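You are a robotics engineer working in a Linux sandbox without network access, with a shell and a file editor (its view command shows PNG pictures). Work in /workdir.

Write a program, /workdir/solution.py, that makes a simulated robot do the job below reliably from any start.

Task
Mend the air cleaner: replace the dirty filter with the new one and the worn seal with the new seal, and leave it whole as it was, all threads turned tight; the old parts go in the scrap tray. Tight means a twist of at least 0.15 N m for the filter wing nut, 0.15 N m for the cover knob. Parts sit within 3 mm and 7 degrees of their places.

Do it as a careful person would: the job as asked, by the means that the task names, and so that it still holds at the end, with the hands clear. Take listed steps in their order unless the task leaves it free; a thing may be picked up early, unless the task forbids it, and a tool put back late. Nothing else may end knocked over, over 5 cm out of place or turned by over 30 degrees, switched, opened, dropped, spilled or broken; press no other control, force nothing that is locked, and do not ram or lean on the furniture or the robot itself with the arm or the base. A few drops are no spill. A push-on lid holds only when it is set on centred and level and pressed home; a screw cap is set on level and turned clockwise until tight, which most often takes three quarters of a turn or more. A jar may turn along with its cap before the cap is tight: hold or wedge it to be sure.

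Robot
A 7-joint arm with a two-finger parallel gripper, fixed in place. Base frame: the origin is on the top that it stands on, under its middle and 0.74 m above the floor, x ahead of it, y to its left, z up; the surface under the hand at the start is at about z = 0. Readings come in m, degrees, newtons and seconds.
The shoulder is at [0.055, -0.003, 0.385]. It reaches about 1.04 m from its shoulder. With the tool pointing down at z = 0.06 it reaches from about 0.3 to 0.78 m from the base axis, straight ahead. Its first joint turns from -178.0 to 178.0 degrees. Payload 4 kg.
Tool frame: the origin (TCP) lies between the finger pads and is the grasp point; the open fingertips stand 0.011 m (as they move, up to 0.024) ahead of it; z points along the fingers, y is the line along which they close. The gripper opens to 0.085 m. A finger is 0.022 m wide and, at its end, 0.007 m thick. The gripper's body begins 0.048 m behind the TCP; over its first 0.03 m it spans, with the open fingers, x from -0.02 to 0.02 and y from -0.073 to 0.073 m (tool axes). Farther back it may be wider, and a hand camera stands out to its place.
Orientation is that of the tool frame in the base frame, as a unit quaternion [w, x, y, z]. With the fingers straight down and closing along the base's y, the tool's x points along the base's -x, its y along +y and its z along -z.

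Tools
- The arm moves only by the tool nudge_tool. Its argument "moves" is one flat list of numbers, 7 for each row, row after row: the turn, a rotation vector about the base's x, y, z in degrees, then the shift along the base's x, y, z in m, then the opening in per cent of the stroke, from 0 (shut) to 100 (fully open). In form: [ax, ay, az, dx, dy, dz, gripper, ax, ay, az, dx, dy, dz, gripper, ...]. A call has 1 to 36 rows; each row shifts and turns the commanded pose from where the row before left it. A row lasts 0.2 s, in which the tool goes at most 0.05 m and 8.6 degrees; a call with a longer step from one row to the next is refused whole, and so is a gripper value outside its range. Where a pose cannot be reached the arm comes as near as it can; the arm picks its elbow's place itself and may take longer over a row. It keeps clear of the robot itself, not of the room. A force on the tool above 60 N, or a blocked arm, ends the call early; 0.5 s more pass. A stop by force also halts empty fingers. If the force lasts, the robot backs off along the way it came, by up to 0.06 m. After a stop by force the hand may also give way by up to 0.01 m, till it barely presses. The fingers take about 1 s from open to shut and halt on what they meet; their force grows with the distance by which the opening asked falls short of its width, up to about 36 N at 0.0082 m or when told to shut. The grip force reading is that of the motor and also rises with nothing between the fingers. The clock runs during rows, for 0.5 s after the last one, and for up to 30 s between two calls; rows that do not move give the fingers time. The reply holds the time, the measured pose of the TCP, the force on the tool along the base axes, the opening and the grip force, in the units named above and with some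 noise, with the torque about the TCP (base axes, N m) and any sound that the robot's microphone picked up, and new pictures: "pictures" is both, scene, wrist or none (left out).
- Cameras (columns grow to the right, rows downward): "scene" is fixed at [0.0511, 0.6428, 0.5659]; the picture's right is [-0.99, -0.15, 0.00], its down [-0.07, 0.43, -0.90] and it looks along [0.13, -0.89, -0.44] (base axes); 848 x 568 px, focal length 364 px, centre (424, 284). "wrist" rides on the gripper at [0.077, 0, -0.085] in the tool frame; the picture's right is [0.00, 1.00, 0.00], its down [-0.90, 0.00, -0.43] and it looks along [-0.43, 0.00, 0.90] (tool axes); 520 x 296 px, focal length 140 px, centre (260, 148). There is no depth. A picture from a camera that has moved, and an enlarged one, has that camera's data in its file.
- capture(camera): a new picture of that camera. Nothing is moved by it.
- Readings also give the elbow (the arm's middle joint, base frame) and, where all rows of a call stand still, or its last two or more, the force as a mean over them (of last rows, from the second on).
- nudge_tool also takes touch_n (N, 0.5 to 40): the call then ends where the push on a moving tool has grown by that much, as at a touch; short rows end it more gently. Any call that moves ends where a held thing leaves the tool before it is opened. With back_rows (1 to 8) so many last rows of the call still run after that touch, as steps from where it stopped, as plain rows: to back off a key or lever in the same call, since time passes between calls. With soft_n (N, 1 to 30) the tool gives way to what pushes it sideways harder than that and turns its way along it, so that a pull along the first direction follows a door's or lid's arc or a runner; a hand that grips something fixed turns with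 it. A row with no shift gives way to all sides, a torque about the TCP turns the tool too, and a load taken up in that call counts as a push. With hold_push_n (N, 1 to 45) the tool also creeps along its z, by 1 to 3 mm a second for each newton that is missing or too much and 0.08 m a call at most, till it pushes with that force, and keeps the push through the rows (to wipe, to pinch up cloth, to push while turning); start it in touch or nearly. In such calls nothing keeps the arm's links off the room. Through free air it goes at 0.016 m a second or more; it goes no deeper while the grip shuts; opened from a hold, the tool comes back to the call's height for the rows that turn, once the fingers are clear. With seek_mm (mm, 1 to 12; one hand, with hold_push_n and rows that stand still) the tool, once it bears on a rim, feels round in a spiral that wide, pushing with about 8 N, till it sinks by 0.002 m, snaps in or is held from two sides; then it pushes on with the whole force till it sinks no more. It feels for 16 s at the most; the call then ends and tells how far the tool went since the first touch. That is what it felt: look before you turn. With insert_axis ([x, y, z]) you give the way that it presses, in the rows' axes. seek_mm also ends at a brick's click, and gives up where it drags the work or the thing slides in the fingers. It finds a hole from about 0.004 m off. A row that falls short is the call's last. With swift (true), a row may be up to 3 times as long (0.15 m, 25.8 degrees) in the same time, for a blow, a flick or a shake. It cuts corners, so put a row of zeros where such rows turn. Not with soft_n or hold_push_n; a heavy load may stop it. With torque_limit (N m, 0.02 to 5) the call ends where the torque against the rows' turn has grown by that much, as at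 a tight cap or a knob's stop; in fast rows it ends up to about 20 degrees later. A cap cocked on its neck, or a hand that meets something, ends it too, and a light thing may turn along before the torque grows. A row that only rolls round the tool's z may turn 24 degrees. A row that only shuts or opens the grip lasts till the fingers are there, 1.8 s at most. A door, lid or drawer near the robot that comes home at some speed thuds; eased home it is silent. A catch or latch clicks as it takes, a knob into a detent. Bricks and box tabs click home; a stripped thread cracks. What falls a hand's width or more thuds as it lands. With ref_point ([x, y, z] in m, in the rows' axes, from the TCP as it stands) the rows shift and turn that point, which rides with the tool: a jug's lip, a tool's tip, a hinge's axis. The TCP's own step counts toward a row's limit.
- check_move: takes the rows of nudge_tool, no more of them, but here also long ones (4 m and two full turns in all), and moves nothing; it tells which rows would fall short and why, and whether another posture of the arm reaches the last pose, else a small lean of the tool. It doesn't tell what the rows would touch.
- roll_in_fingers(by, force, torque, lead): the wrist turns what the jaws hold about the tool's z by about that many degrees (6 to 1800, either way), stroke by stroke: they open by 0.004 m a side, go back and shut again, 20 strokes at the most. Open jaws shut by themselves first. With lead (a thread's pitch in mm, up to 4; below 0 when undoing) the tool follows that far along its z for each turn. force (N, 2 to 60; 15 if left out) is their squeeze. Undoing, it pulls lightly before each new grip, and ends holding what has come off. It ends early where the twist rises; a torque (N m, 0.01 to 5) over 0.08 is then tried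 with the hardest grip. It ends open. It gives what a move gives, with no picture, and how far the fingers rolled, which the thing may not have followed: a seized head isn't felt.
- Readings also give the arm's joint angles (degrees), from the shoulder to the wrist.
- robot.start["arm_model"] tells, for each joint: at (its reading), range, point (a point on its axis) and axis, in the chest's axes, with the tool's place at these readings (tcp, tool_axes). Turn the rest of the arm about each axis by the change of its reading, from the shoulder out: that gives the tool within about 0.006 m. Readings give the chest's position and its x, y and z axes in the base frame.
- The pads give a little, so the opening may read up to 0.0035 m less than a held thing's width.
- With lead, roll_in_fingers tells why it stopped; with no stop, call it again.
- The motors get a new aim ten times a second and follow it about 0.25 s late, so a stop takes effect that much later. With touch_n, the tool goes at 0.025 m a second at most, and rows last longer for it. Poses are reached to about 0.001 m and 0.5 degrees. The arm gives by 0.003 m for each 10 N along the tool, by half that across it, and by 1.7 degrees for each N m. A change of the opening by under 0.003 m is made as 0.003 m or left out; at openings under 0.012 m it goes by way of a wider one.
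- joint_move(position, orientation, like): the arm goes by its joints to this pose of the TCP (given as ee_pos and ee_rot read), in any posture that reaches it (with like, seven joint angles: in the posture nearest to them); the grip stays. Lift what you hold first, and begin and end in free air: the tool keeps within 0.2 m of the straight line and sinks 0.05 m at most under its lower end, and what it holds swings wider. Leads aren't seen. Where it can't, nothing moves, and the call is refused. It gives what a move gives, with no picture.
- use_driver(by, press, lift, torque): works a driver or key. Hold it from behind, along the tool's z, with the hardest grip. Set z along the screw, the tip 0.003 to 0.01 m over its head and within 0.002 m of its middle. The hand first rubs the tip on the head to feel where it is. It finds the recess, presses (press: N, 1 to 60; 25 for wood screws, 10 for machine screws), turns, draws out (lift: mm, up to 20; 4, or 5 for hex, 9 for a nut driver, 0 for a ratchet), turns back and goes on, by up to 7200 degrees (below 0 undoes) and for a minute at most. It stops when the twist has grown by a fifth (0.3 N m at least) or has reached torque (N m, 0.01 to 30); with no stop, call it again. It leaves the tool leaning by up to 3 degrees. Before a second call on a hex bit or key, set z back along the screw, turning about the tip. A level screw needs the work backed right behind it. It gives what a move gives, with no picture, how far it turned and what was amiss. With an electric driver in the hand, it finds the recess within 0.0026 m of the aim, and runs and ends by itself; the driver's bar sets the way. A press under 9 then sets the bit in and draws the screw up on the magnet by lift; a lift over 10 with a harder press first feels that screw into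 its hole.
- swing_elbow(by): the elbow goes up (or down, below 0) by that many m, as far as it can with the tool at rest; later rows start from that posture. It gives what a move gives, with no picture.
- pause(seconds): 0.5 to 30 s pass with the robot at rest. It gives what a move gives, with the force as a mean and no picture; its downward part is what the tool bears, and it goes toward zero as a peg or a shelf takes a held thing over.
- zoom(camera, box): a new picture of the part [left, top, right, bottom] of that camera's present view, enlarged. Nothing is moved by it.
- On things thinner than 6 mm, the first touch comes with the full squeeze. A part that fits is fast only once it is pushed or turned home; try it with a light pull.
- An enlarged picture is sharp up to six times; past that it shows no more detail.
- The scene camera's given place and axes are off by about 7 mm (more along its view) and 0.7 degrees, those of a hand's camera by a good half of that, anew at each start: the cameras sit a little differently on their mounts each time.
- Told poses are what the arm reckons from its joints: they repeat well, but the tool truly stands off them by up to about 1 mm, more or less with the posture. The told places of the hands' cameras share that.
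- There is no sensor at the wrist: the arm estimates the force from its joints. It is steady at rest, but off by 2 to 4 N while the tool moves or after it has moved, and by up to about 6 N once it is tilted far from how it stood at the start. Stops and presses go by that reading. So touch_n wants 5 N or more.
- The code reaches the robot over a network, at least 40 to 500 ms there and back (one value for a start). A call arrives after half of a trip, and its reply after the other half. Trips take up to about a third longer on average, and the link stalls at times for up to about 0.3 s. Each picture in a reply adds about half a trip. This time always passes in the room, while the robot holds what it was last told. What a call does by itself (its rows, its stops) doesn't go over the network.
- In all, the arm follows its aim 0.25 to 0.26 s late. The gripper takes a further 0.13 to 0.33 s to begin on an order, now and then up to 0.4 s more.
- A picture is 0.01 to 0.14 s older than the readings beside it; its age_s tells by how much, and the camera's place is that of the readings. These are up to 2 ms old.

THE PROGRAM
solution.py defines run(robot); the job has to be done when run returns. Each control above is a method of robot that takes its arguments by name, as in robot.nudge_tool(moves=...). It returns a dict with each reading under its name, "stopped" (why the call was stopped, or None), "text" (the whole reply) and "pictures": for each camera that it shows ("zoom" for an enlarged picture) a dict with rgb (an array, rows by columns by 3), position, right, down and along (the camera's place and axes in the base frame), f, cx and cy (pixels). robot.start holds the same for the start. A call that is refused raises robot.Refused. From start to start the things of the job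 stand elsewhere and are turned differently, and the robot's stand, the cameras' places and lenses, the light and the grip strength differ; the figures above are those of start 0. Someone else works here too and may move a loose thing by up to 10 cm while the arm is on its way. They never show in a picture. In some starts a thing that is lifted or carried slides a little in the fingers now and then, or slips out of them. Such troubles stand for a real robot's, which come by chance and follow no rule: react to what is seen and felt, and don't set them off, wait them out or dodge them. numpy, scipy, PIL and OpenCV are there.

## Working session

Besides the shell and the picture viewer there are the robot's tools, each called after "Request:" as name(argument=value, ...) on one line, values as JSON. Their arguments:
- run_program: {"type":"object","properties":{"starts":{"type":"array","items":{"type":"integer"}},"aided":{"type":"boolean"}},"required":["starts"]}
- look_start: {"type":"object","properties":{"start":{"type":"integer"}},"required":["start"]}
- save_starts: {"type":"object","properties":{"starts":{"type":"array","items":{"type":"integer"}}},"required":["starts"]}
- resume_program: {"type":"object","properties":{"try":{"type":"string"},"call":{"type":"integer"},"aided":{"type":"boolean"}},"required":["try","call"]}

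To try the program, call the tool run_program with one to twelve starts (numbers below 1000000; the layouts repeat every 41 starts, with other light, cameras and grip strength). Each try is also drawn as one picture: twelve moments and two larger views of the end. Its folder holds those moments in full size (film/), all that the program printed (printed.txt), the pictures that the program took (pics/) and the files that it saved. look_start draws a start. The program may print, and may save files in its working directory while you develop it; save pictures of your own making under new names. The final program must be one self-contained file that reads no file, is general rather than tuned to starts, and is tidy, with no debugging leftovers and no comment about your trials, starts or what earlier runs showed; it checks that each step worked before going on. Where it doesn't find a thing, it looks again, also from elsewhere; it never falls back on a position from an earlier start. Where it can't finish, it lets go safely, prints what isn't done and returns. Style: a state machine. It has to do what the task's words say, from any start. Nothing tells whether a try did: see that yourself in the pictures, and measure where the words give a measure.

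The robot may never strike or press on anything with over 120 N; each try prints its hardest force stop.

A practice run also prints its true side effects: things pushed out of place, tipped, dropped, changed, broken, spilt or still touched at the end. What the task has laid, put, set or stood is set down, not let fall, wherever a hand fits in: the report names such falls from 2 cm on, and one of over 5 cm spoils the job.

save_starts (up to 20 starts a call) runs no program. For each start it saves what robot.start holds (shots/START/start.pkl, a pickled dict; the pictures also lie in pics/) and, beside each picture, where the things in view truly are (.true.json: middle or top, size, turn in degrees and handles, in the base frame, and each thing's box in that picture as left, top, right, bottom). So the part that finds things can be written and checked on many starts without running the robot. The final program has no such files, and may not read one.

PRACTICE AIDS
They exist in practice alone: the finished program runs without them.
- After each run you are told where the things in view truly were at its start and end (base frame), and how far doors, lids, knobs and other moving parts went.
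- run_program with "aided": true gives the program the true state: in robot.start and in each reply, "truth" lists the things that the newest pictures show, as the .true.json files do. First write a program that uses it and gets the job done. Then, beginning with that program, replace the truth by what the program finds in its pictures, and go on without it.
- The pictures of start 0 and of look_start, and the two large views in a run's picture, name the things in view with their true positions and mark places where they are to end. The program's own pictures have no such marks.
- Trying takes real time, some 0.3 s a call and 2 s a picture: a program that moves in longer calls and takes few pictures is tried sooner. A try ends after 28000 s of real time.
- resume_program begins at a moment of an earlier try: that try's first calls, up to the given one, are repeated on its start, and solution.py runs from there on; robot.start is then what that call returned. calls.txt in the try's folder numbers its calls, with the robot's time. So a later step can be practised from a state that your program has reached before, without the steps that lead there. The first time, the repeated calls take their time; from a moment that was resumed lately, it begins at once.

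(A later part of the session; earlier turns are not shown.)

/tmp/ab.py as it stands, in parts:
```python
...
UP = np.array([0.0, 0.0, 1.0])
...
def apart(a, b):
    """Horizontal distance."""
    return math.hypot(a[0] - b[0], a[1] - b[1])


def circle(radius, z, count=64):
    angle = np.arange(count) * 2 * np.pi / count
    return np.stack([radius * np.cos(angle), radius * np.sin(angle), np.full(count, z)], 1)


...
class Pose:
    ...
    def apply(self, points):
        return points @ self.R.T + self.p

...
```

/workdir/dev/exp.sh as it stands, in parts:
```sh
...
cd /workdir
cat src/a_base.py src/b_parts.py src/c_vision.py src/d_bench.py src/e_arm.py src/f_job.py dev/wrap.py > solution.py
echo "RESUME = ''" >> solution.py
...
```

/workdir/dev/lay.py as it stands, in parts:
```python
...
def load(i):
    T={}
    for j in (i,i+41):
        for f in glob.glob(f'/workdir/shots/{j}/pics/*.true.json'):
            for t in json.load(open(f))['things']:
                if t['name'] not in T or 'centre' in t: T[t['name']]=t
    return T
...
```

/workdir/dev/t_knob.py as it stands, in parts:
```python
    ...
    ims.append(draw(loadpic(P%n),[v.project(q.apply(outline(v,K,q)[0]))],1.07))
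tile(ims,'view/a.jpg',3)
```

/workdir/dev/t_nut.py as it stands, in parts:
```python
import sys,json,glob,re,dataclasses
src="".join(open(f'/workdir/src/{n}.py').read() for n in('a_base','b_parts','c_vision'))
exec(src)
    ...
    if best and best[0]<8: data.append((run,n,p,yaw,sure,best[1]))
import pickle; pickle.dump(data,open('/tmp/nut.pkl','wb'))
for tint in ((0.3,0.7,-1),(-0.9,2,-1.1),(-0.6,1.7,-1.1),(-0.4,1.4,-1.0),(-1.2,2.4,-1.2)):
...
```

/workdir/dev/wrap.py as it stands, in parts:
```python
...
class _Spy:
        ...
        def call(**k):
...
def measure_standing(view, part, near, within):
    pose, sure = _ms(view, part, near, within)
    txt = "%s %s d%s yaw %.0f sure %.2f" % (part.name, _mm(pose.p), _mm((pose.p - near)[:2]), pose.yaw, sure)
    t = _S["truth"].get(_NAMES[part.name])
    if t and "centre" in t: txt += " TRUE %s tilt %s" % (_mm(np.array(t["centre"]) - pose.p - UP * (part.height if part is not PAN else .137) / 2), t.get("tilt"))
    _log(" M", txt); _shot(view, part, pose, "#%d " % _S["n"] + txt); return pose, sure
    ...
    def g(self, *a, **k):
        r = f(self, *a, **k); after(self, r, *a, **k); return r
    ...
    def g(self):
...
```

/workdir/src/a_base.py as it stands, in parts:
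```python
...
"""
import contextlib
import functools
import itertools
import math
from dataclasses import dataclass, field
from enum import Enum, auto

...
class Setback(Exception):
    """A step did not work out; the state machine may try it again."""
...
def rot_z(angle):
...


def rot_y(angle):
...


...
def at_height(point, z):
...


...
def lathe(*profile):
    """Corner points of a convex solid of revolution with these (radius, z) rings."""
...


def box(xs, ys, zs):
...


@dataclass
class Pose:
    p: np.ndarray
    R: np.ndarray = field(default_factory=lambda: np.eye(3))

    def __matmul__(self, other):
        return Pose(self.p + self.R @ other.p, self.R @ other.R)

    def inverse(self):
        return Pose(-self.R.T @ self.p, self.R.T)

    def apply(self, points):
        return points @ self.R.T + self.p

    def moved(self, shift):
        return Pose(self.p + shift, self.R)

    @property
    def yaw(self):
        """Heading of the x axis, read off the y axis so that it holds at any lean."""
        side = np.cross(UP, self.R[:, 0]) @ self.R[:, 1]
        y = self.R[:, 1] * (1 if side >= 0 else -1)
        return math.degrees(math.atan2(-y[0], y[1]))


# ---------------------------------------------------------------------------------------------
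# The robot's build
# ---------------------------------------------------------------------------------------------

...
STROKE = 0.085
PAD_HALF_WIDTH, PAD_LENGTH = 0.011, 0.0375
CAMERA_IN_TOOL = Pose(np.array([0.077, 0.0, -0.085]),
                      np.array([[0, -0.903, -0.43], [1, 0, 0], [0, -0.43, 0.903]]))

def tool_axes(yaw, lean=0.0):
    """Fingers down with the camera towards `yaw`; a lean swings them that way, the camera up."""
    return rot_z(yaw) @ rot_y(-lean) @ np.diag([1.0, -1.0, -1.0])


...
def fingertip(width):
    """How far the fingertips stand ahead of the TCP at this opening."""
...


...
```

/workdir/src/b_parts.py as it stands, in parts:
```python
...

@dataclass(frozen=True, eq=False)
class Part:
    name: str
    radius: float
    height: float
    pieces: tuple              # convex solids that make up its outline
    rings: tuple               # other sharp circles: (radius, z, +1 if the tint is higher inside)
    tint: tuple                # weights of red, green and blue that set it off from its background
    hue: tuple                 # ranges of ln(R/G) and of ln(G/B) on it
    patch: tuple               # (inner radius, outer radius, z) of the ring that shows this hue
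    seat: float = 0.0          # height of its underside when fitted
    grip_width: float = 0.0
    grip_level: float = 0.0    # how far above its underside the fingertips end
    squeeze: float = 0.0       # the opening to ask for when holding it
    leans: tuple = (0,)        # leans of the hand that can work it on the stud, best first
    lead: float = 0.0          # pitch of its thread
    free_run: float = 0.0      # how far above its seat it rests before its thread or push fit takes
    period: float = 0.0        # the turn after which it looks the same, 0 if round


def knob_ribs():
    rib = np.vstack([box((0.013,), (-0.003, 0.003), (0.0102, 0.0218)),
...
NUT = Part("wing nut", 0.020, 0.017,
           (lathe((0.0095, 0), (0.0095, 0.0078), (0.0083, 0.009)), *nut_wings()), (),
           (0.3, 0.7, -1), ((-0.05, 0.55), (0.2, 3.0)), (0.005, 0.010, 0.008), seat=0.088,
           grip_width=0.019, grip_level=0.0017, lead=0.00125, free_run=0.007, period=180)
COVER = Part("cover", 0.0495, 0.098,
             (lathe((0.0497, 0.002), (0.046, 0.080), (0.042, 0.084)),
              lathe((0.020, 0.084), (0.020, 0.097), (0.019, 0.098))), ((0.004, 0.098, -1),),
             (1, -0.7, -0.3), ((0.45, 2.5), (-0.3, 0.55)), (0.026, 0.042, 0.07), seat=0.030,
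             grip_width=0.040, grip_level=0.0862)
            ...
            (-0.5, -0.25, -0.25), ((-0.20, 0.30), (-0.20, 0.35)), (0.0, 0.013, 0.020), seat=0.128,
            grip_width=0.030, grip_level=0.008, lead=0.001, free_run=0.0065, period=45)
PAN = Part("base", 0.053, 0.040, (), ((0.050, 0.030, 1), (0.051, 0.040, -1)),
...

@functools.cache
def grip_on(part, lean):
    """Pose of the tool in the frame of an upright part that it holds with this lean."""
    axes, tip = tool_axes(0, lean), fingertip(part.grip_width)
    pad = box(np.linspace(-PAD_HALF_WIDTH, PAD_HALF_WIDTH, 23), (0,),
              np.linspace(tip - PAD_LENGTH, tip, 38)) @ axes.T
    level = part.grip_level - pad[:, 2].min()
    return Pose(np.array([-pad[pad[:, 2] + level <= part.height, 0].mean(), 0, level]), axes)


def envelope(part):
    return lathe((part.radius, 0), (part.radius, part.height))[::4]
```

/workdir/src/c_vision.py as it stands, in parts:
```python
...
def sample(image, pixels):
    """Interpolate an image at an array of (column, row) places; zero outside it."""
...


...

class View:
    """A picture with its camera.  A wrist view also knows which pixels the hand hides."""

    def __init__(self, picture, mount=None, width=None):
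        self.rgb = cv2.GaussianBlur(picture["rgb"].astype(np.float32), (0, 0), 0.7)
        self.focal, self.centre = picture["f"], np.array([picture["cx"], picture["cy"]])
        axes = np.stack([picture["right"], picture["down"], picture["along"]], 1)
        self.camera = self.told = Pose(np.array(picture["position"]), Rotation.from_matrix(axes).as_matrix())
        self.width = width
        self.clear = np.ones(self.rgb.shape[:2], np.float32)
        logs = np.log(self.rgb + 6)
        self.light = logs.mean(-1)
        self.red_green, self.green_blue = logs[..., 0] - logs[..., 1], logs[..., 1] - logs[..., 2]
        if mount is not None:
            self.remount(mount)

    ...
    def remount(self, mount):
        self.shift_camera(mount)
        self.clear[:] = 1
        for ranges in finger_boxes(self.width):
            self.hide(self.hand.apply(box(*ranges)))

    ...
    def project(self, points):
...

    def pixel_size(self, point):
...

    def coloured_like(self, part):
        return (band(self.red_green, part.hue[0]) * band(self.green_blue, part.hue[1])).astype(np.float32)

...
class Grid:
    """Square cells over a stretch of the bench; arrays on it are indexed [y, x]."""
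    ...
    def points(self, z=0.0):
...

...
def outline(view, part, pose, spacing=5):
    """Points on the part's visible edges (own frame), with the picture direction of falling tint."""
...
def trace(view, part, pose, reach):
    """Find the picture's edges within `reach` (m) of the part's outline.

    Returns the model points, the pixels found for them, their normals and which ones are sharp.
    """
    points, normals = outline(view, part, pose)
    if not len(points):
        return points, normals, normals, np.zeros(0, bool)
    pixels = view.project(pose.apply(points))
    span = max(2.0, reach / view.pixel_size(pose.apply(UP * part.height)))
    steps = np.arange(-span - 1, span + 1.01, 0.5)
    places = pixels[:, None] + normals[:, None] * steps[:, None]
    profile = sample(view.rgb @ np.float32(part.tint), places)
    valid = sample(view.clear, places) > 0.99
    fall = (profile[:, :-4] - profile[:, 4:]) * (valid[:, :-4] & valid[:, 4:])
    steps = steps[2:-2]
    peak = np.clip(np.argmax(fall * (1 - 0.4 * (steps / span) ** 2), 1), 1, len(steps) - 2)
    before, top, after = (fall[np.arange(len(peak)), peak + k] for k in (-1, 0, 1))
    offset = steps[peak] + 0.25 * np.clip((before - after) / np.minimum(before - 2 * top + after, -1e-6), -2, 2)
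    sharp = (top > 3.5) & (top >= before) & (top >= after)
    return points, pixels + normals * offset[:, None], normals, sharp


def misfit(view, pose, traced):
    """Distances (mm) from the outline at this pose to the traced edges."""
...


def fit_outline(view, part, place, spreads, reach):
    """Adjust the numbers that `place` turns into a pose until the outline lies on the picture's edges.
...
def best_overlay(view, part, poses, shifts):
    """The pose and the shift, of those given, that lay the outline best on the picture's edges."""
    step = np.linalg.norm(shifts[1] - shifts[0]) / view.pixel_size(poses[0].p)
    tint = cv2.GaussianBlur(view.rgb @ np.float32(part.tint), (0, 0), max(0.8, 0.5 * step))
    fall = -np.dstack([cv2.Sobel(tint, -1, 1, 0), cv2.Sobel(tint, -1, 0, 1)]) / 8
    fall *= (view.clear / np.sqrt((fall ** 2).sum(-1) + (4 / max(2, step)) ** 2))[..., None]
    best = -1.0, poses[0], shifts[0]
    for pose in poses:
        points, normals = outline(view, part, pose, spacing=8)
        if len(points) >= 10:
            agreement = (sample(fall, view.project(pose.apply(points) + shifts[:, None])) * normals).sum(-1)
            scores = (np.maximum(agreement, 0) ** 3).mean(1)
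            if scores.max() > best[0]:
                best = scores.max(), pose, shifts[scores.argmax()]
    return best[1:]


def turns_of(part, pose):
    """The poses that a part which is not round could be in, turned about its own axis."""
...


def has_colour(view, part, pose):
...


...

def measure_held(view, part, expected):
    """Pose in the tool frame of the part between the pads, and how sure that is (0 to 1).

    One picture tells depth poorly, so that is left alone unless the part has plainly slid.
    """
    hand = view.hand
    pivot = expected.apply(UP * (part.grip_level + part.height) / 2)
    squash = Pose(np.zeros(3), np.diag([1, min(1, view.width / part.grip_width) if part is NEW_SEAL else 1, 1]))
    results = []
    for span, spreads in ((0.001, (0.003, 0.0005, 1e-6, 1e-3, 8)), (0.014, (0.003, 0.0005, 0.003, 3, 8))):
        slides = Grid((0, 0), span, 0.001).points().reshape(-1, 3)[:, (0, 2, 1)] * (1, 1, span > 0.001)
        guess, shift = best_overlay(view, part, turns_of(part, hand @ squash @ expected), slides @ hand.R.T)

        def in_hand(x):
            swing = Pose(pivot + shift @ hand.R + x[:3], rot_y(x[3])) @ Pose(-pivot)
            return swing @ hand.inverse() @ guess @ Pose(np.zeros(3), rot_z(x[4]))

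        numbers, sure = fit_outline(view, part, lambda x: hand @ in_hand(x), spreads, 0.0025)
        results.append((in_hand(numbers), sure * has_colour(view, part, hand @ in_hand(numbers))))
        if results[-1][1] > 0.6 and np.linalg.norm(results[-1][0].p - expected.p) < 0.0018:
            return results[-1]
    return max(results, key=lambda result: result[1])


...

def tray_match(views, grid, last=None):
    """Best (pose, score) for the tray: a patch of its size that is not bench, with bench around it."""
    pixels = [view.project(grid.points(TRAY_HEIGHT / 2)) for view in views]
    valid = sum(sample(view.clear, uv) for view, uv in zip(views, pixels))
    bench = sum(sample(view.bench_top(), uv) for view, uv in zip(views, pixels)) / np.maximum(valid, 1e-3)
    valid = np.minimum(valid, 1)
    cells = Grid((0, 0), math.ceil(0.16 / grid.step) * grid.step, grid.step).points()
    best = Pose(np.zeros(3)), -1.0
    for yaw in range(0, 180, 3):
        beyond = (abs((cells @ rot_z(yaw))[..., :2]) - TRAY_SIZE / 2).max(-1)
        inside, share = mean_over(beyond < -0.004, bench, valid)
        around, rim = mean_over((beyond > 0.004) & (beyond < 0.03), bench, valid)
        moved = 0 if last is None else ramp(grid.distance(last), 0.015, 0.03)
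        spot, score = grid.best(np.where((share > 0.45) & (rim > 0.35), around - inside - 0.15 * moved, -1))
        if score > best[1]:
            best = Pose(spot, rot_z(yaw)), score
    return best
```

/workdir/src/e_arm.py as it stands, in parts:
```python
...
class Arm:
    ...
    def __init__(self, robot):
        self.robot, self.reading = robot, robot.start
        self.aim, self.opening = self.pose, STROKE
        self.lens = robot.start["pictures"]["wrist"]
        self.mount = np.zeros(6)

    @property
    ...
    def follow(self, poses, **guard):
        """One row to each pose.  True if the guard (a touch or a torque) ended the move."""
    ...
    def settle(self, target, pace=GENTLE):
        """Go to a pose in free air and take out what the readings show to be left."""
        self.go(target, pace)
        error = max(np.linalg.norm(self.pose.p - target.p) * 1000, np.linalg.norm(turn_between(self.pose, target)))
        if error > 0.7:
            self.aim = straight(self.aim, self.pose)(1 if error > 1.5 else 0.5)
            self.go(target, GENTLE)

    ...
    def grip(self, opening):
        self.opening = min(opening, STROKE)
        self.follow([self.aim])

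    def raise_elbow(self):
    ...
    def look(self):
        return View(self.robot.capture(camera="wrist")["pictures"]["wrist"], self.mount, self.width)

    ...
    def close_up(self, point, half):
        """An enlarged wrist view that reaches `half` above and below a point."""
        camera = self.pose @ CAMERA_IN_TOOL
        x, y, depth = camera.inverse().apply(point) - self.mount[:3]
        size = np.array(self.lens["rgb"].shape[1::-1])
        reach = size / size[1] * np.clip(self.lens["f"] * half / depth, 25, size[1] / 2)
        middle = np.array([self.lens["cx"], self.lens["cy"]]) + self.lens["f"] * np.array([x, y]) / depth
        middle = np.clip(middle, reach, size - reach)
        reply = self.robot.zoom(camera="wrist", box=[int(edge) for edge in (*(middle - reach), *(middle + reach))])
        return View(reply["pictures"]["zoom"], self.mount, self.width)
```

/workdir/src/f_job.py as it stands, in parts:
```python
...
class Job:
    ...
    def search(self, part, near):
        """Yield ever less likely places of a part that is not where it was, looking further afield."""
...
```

```bash
cd /workdir; cat > dev/t_nut2.py <<'E'
import sys,json,glob,re,dataclasses,pickle
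src="".join(open(f'/workdir/src/{n}.py').read() for n in('a_base','b_parts','c_vision'))
exec(src)
data=pickle.load(open('/tmp/nut.pkl','rb'))
mounts={run:pickle.load(open(sorted(glob.glob(run+'/state_*.pkl'))[0],'rb'))['mount'] for run in {d[0] for d in data}}
for mode,tint in (('lin',(0.3,0.7,-1)),('lin',(-0.9,2,-1.1)),('log',(-1,2,-1)),('sqrt',(-1,2,-1)),('sqrt',(-0.8,2,-1.2)),('chroma',(-1,2,-1))):
    part=dataclasses.replace(NUT,tint=tint); g={'dirty':[],'bench':[],'orange':[]}; ims=[]
    for run,n,p,yaw,sure,d in data:
        v=View(d,mounts[run],0.05)
        raw=v.rgb.copy()
        if mode=='log': v.rgb=np.log(v.rgb+6)*100
        if mode=='sqrt': v.rgb=np.sqrt(v.rgb)*20
        if mode=='chroma': v.rgb=v.rgb/(v.rgb.sum(-1,keepdims=True)+18)*300
        pose,s=measure_standing(v,part,p,0.008)
        g['bench' if p[2]==0 else 'dirty' if n<300 else 'orange'].append((s,apart(pose.p,p)*1e3))
        if mode=='log' and len(ims)<12 and n%3==0:
            im=np.dstack([np.clip(v.rgb@np.float32(tint)*2.5+60,0,255)]*3).astype(np.uint8); im2=raw[...,::-1].astype(np.uint8).copy()
            for u in v.project(pose.apply(outline(v,part,pose)[0])): cv2.circle(im,tuple(int(x) for x in u),1,(0,0,255),-1)
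            c=v.project(pose.p+UP*.008).astype(int); r=int(.028/v.pixel_size(pose.p)); crop=lambda a:cv2.resize(cv2.getRectSubPix(a,(2*r,2*r),tuple(map(float,c))),(170,170))
            ims.append(np.vstack([crop(im2),crop(im)]))
    if ims: cv2.imwrite('view/a.jpg',np.hstack(ims[:7]))
    print(mode,tint,{k:'min %.2f mean %.2f d %.1f'%(np.min(v,0)[0],np.mean(v,0)[0],np.max(v,0)[1]) for k,v in g.items()})
E
python dev/t_nut2.py
```

```text
lin (0.3, 0.7, -1) {'dirty': 'min 0.65 mean 0.77 d 0.1', 'bench': 'min 0.53 mean 0.69 d 0.6', 'orange': 'min 0.34 mean 0.46 d 1.4'}
lin (-0.9, 2, -1.1) {'dirty': 'min 0.63 mean 0.68 d 0.9', 'bench': 'min 0.46 mean 0.59 d 0.3', 'orange': 'min 0.65 mean 0.75 d 1.2'}
log (-1, 2, -1) {'dirty': 'min 0.62 mean 0.65 d 0.5', 'bench': 'min 0.44 mean 0.54 d 0.7', 'orange': 'min 0.73 mean 0.78 d 0.9'}
sqrt (-1, 2, -1) {'dirty': 'min 0.62 mean 0.77 d 0.5', 'bench': 'min 0.47 mean 0.57 d 0.6', 'orange': 'min 0.81 mean 0.89 d 1.0'}
sqrt (-0.8, 2, -1.2) {'dirty': 'min 0.65 mean 0.76 d 0.5', 'bench': 'min 0.52 mean 0.64 d 0.7', 'orange': 'min 0.80 mean 0.88 d 0.9'}
chroma (-1, 2, -1) {'dirty': 'min 0.63 mean 0.74 d 0.4', 'bench': 'min 0.58 mean 0.73 d 0.7', 'orange': 'min 0.74 mean 0.82 d 1.1'}
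```

View /workdir/view/a.jpg

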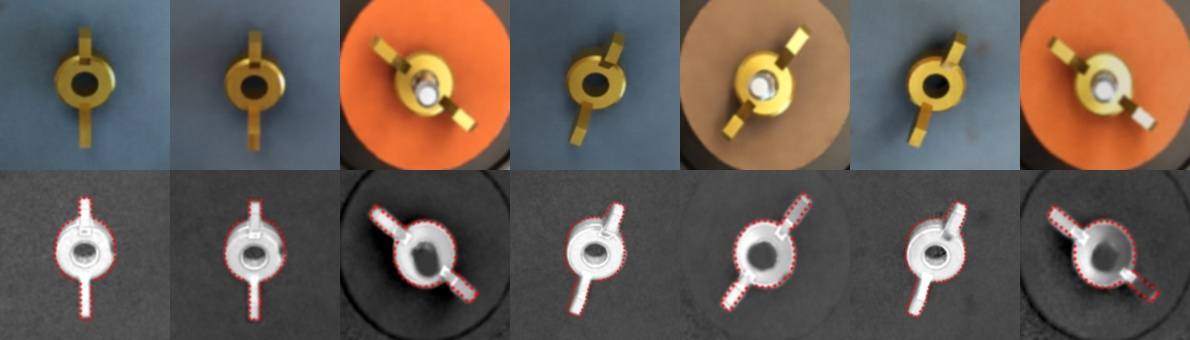

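```bash
cd /workdir; rm -rf dev/src_v2; cp -r src dev/src_v2; python - <<'E'
import re
def sub(path, old, new, n=1):
    s=open(path).read(); assert s.count(old)>=1, (path, old[:60]); open(path,'w').write(s.replace(old,new) if n==0 else s.replace(old,new,n))
B,C,D,E_='src/b_parts.py','src/c_vision.py','src/d_bench.py','src/e_arm.py'
# ---- parts
sub(B,'''    period: float = 0.0        # the turn after which it looks the same, 0 if round
''','''    period: float = 0.0        # the turn after which it looks the same, 0 if round
    tilts: tuple = (90,)       # tilts at which it can lie once it has fallen over
    shiny: bool = False        # its brightness varies too much to go by
''')
sub(B,'''(0.3, 0.7, -1), ((-0.05''','''(-1, 2, -1), ((-0.05''')
sub(B,'''free_run=0.007, period=180)''','''free_run=0.007, period=180,
           tilts=(90, 110), shiny=True)''')
sub(B,'''free_run=0.0065, period=45)''','''free_run=0.0065, period=45, tilts=(67, 90, 180))''')
s=open(B).read(); i=s.index('@functools.cache\ndef grip_on')
open(B,'w').write(s[:i]+'''@functools.cache
def pinch(width, low, high, lean):
    """The tool pose that centres the pads on the z axis between two heights, fingertips at the lower."""
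    axes, tip = tool_axes(0, lean), fingertip(width)
    pad = box(np.linspace(-PAD_HALF_WIDTH, PAD_HALF_WIDTH, 23), (0,),
              np.linspace(tip - PAD_LENGTH, tip, 38)) @ axes.T
    level = low - pad[:, 2].min()
    return Pose(np.array([-pad[pad[:, 2] + level <= high, 0].mean(), 0, level]), axes)


def grip_on(part, lean):
    """Pose of the tool in the frame of an upright part that it holds with this lean."""
    return pinch(part.grip_width, part.grip_level, part.height, lean)


def waist(part):
    """The point of a part about which it is gripped."""
    return UP * (part.grip_level + part.height) / 2


def envelope(part):
    return lathe((part.radius, 0), (part.radius, part.height))[::4]


def whole(part):
    """The part with an outline that holds from any side."""
    pieces = (lathe((part.radius, 0), (part.radius, part.height)),) if len(part.pieces) == 1 else part.pieces
    return dataclasses.replace(part, pieces=pieces, rings=())


def resting(part, place, heading, tilt):
    """The pose of a part that lies on this place with its top tilted towards `heading`."""
    axes = rot_z(heading) @ rot_y(tilt) @ rot_z(90)
    lowest = (np.vstack(whole(part).pieces) @ axes[2]).min()
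    return Pose(place - at_height(axes[:, 2] * part.height / 2, lowest), axes)
''')
sub('src/a_base.py','import contextlib\n','import contextlib\nimport dataclasses\n')
sub('src/a_base.py','from dataclasses import dataclass, field\n','')
sub('src/a_base.py','@dataclass\n','@dataclasses.dataclass\n'); sub('src/a_base.py','= field(','= dataclasses.field(')
sub(B,'@dataclass(','@dataclasses.dataclass('); sub(D,'@dataclass\n','@dataclasses.dataclass\n')
sub('src/a_base.py','''        return math.degrees(math.atan2(-y[0], y[1]))
''','''        return math.degrees(math.atan2(-y[0], y[1]))

    @property
    def tilt(self):
        return math.degrees(math.acos(np.clip(self.R[2, 2], -1, 1)))
''')
# ---- vision
sub(C,'''class View:
    """A picture with its camera.  A wrist view also knows which pixels the hand hides."""

    def __init__(self, picture, mount=None, width=None):''','''def told_camera(picture):
    axes = np.stack([picture["right"], picture["down"], picture["along"]], 1)
    return Pose(np.array(picture["position"]), Rotation.from_matrix(axes).as_matrix())


class View:
    """A picture with its camera.  A wrist view also knows the hand and which pixels that hides."""

    def __init__(self, picture, hand=None, seat=None, width=None):''')
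sub(C,'''        axes = np.stack([picture["right"], picture["down"], picture["along"]], 1)
        self.camera = self.told = Pose(np.array(picture["position"]), Rotation.from_matrix(axes).as_matrix())
        self.width = width
''','''        self.camera, self.hand, self.width = told_camera(picture), hand, width
''')
s=open(C).read(); i=s.index('        if mount is not None:'); j=s.index('        self.clear[:] = 1')
open(C,'w').write(s[:i]+'''        if hand is not None:
            self.reseat(seat)

    def reseat(self, seat):
        """Put the camera at this pose on the hand, and hide nothing but the hand."""
        self.camera = self.hand @ seat
'''+s[j:])
sub(C,'''    def coloured_like(self, part):''','''    def tinted(self, part):
        tint = self.rgb @ np.float32(part.tint)
        return tint * 300 / (self.rgb.sum(-1) + 18) if part.shiny else tint

    def coloured_like(self, part):''')
sub(C,'sample(view.rgb @ np.float32(part.tint), places)','sample(view.tinted(part), places)')
sub(C,'cv2.GaussianBlur(view.rgb @ np.float32(part.tint),','cv2.GaussianBlur(view.tinted(part),')
s=open(C).read(); i=s.index('def measure_held'); j=s.index('def tray_match')
open(C,'w').write(s[:i]+'''def measure_fallen(view, part, places, within):
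    """Pose of a part that lies anyhow near one of these places, and how sure that is (0 to 1)."""
    shape, step = whole(part), within / 20
    shifts = Grid((0, 0), within, step).points().reshape(-1, 3)
    middle = Pose(UP * part.height / 2)

    def fit(model, guess, freedom):
        def place(x):
            turn = rot_z(x[5]) @ guess.R @ Rotation.from_rotvec(x[3:5].tolist() + [0], degrees=True).as_matrix()
            return Pose((guess @ middle).p + x[:3], turn) @ middle.inverse()

        spreads = (0.005, 0.005, 0.008 * freedom, 15 * freedom, 15 * freedom, 15)
        numbers, sure = fit_outline(view, model, place, spreads, 0.002 + step)
        return place(numbers), sure * has_colour(view, part, place(numbers)), model

    found = []
    for place in places:
        found.append((*measure_standing(view, part, place, within), part))
        for tilt in part.tilts:
            poses = [resting(part, place, heading, tilt) for heading in range(0, 360, 10)]
            guess, shift = best_overlay(view, shape, poses, shifts)
            found.append(fit(shape, guess.moved(shift), 0.01))
    if max(sure for _, sure, _ in found) < 0.6:
        found = [fit(model, pose, 1) for pose, _, model in found]
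    return max(found, key=lambda result: result[1])[:2]


def measure_held(view, part, expected):
    """Pose in the tool frame of the part between the pads, and how sure that is (0 to 1).

    One picture tells depth poorly, so that is left alone unless the part has plainly slid.
    """
    hand, pivot, model = view.hand, expected.apply(waist(part)), part
    if part.squeeze:
        squash = (1, min(1, view.width / part.grip_width), 1)
        model = dataclasses.replace(part, pieces=(part.pieces[0] * squash,))
    results = []
    for span, spreads in ((0.001, (0.003, 0.0005, 1e-6, 1e-3, 8)),
                          (0.014, (0.002, 0.0005, 0.003, 1e-3 if part.lead else 2, 8))):
        slides = Grid((0, 0), span, 0.001).points().reshape(-1, 3)[:, (0, 2, 1)] * (1, 1, span > 0.001)
        guess, shift = best_overlay(view, model, turns_of(part, hand @ expected), slides @ hand.R.T)

        def in_hand(x):
            swing = Pose(pivot + shift @ hand.R + x[:3], rot_y(x[3])) @ Pose(-pivot)
            return swing @ hand.inverse() @ guess @ Pose(np.zeros(3), rot_z(x[4] * bool(part.period)))

        numbers, sure = fit_outline(view, model, lambda x: hand @ in_hand(x), spreads, 0.0025)
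        results.append((in_hand(numbers), sure * has_colour(view, part, hand @ in_hand(numbers))))
        if results[-1][1] > 0.6 and np.linalg.norm(results[-1][0].p - expected.p) < 0.0015:
            return results[-1]
    return max(results, key=lambda result: result[1])


def calibrate_seat(views, seat, spot):
    """Find the wrist camera's true seat, and the cover's place, from several views of the cover."""
    spreads = np.array([0.004] * 3 + [0.006] * 3 + [0.03] * 2)
    scaled = np.zeros(8)

    def apply(x):
        shift, turn, slide = np.split(x * spreads, (3, 6))
        trial = seat @ Pose(shift, Rotation.from_rotvec(turn).as_matrix())
        for view in views:
            view.camera = view.hand @ trial
        return trial, Pose(spot + (*slide, 0))

    def errors(x, traced):
        pose = apply(x)[1]
        return np.concatenate([misfit(view, pose, edges) for view, edges in zip(views, traced)] + [x])

    for reach in (0.016, 0.008, 0.004, 0.0015, 0.001):
        traced = [trace(view, COVER, apply(scaled)[1], reach) for view in views]
        scaled = least_squares(errors, scaled, args=(traced,), loss="cauchy", f_scale=max(0.4, reach * 200)).x
    seat, pose = apply(scaled)
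    sure = min(np.sum(abs(misfit(view, pose, edges)) < 0.6) / max(len(edges[3]), 25)
               for view, edges in zip(views, traced))
    return seat, pose.p, sure


'''+s[j:])
s=open('src/a_base.py').read(); i=s.index('CAMERA_IN_TOOL = '); j=s.index('\n\ndef tool_axes')
open('src/a_base.py','w').write(s[:i]+s[j:])
# ---- arm
sub(E_,'''        self.mount = np.zeros(6)
''','''        self.seat = self.pose.inverse() @ told_camera(self.lens)
''')
sub(E_,'''        if error > 0.7:
''','''        if error > 5:
            raise Setback("something is in the hand's way")
        if error > 0.7:
''')
sub(E_,'''        self.opening = min(opening, STROKE)
        self.follow([self.aim])
''','''        """Open or shut the fingers; asked twice, since a soft thing's give can end the call."""
        self.opening = min(opening, STROKE)
        try:
            self.follow([self.aim])
        except Setback:
            self.follow([self.aim])
''')
sub(E_,'''["pictures"]["wrist"], self.mount, self.width)''','''["pictures"]["wrist"], self.pose, self.seat, self.width)''')
sub(E_,'''        camera = self.pose @ CAMERA_IN_TOOL
        x, y, depth = camera.inverse().apply(point) - self.mount[:3]
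''','''        x, y, depth = (self.pose @ self.seat).inverse().apply(point)
''')
sub(E_,'''["zoom"], self.mount, self.width)''','''["zoom"], self.pose, self.seat, self.width)''')
E
grep -n "press" -A9 runs/035_start{5,7,20,4,11,15}/log.txt | grep -A9 "STATE press new filter" | grep "nudge" | awk '{print $1,$2,$5,$8,$15,$16}' | tr '\n' ';' | cut -c1-2500; python - <<'E'
import json
d=json.load(open('/workdir/shots/0/pics/000_wrist.true.json')) if __import__('os').path.exists('/workdir/shots/0/pics/000_wrist.true.json') else None
print(); print(str(d)[:900])
E
```

```text
runs/035_start5/log.txt-381- 701.5 nudge -287.1 [-1.6, -1.4,;runs/035_start5/log.txt-382- 703.2 nudge -288.1 [0.2, -0.9,;runs/035_start5/log.txt-383- 704.6 nudge -288.5 [0.1, -1.0,;runs/035_start5/log.txt-384- 706.0 nudge -288.5 [0.0, -1.0,;runs/035_start5/log.txt-385- 707.4 nudge -288.5 [-0.2, -1.3,;runs/035_start5/log.txt-386- 709.4 nudge -288.5 [-0.2, -1.3,;runs/035_start5/log.txt-387- 711.6 nudge -288.2 [-0.9, -0.3,;runs/035_start5/log.txt-388- 717.4 nudge -288.6 [-2.8, 1.8,;runs/035_start5/log.txt-389- 719.4 nudge -288.6 [-3.2, 2.0,;runs/035_start7/log.txt-377- 640.9 nudge -322.7 [0.8, 1.6,;runs/035_start7/log.txt-378- 642.1 nudge -323.2 [0.7, 1.0,;runs/035_start7/log.txt-379- 643.8 nudge -323.4 [0.3, 1.2,;runs/035_start7/log.txt-380- 645.8 nudge -323.5 [1.2, 0.3,;runs/035_start7/log.txt-381- 651.6 nudge -324.9 [0.1, 1.5,;runs/035_start7/log.txt-382- 653.6 nudge -324.7 [-0.3, 1.4,;runs/035_start7/log.txt-383- 656.6 nudge -323.6 [0.2, 1.8,;runs/035_start7/log.txt-385- 658.2 nudge -323.7 [0.3, 2.4,;runs/035_start20/log.txt-375- 674.5 nudge -294.0 [-4.0, -0.6,;runs/035_start20/log.txt-376- 676.7 nudge -280.9 [0.8, 1.0,;runs/035_start20/log.txt-377- 678.8 nudge -295.7 [-0.7, 0.9,;runs/035_start20/log.txt-378-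 680.1 nudge -295.2 [-0.3, 0.7,;runs/035_start20/log.txt-379- 681.4 nudge -295.9 [0.3, 0.5,;runs/035_start20/log.txt-380- 683.1 nudge -295.9 [0.3, 0.5,;runs/035_start20/log.txt-381- 685.2 nudge -294.9 [0.2, 0.6,;runs/035_start20/log.txt-382- 691.0 nudge -295.6 [-1.5, 1.4,;runs/035_start20/log.txt-383- 692.9 nudge -295.5 [-3.9, 2.9,;runs/035_start4/log.txt-402- 653.7 nudge -384.5 [0.7, 1.8,;runs/035_start4/log.txt-403- 654.9 nudge -383.6 [0.4, 2.4,;runs/035_start4/log.txt-404- 656.1 nudge -383.4 [0.8, 1.7,;runs/035_start4/log.txt-405- 657.7 nudge -383.7 [0.6, 1.6,;runs/035_start4/log.txt-406- 659.7 nudge -383.6 [0.2, 0.9,;runs/035_start4/log.txt-407- 660.9 nudge -383.9 [0.4, 1.0,;runs/035_start4/log.txt-408- 666.5 nudge -383.7 [-2.4, 4.1,;runs/035_start4/log.txt-409- 668.2 nudge -383.8 [-4.3, 5.8,;runs/035_start4/log.txt-410- 670.0 nudge -383.6 [-3.9, 5.0,;runs/035_start11/log.txt-376- 765.4 nudge -209.2 [0.1, 0.1,;runs/035_start11/log.txt-377- 767.0 nudge -208.7 [-0.1, -0.8,;runs/035_start11/log.txt-378- 768.9 nudge -208.6 [-0.2, -0.9,;runs/035_start11/log.txt-379- 771.3 nudge -209.0 [-0.6, 0.7,;runs/035_start11/log.txt-380- 777.4 nudge -209.0 [-2.3, -0.5,;runs/035_start11/log.txt-381- 779.8 nudge -208.8 [-3.3, 0.6,;runs/035_start11/log.txt-382- 783.1

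{'time_s': 0.0, 'things': [{'name': 'air cleaner base', 'centre': [0.548, -0.338, 0.069], 'size': [0.16, 0.12, 0.137], 'yaw': -85.0, 'tilt': 0, 'foot_top_z': [0.0, 0.137], 'box': [260, 183, 310, 214]}, {'name': 'new seal', 'centre': [0.861, -0.509, 0.005], 'size': [0.046, 0.046, 0.01], 'yaw': -123.0, 'tilt': 0, 'foot_top_z': [0.0, 0.01]}, {'name': 'new filter', 'centre': [0.816, -0.404, 0.024], 'size': [0.058, 0.058, 0.048], 'yaw': -158.0, 'tilt': 0, 'foot_top_z': [0.0, 0.048], 'box': [258, 242, 272, 252]}, {'name': 'air cleaner cover', 'centre': [0.548, -0.338, 0.079], 'size': [0.099, 0.099, 0.098], 'yaw': -85.0, 'tilt': 0, 'foot_top_z': [0.03, 0.128], 'box': [271, 194, 310, 241]}, {'name': 'cover knob', 'centre': [0.548, -0.338, 0.139], 'size': [0.03, 0.03, 0.023], 'yaw': -85.0, 'tilt': 0, 'foot_top_z': [0.128, 0.151], 'box': [288, 234, 303, 250]}, {'name': 'scrap tray', 'top': [0.396,
```

```bash
cd /workdir; for s in 5 7 20 4 11 15 10; do echo -n "$s: "; awk '/STATE press new filter/{p=1} /STATE check new filter/{p=0} p&&/nudge/' runs/035_start$s/log.txt | python -c "
import sys,re
for l in sys.stdin:
    m=re.search(r'\[(\S+) (\S+) (\S+)\] yaw.*F \[(.*?), (.*?), (.*?)\]',l)
    if float(m[6])>4: print(m[3],m[6],end=' | ')
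"; echo; done; python - <<'E'
import json,glob
for f in sorted(glob.glob('/workdir/shots/*/pics/000_scene.true.json'))[:1]:
    for t in json.load(open(f))['things']: print({k:v for k,v in t.items() if k!='box'})
E
```

```text
5: 119.0 15.4 | 116.6 16.4 | 111.9 16.6 | 
7: 116.1 15.0 | 112.4 13.9 | 
20: 116.2 14.2 | 111.3 12.1 | 
4: 116.4 12.6 | 116.1 19.2 | 111.4 17.5 | 
11: 116.3 13.4 | 111.2 12.0 | 
15: 117.1 17.5 | 116.7 24.1 | 112.6 23.6 | 
10: 117.8 11.0 | 117.5 18.3 | 117.3 25.4 | 117.0 30.7 | 115.9 9.3 | 113.5 11.4 | 112.2 17.0 | 
{'name': 'air cleaner base', 'centre': [0.548, -0.338, 0.069], 'size': [0.16, 0.12, 0.137], 'yaw': -85.0, 'tilt': 0, 'foot_top_z': [0.0, 0.137]}
{'name': 'new seal', 'centre': [0.861, -0.509, 0.005], 'size': [0.046, 0.046, 0.01], 'yaw': -123.0, 'tilt': 0, 'foot_top_z': [0.0, 0.01]}
{'name': 'new filter', 'centre': [0.816, -0.404, 0.024], 'size': [0.058, 0.058, 0.048], 'yaw': -158.0, 'tilt': 0, 'foot_top_z': [0.0, 0.048]}
{'name': 'air cleaner cover', 'centre': [0.548, -0.338, 0.079], 'size': [0.099, 0.099, 0.098], 'yaw': -85.0, 'tilt': 0, 'foot_top_z': [0.03, 0.128]}
{'name': 'cover knob', 'centre': [0.548, -0.338, 0.139], 'size': [0.03, 0.03, 0.023], 'yaw': -85.0, 'tilt': 0, 'foot_top_z': [0.128, 0.151]}
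{'name': 'scrap tray', 'top': [0.396, -0.085, 0.004], 'size': [0.17, 0.12], 'yaw': -45.0}
{'name': 'scrap tray', 'centre': [0.396, -0.085, 0.015], 'size': [0.19, 0.14, 0.03], 'yaw': -45.0, 'tilt': 0, 'foot_top_z': [0.0, 0.03]}
```

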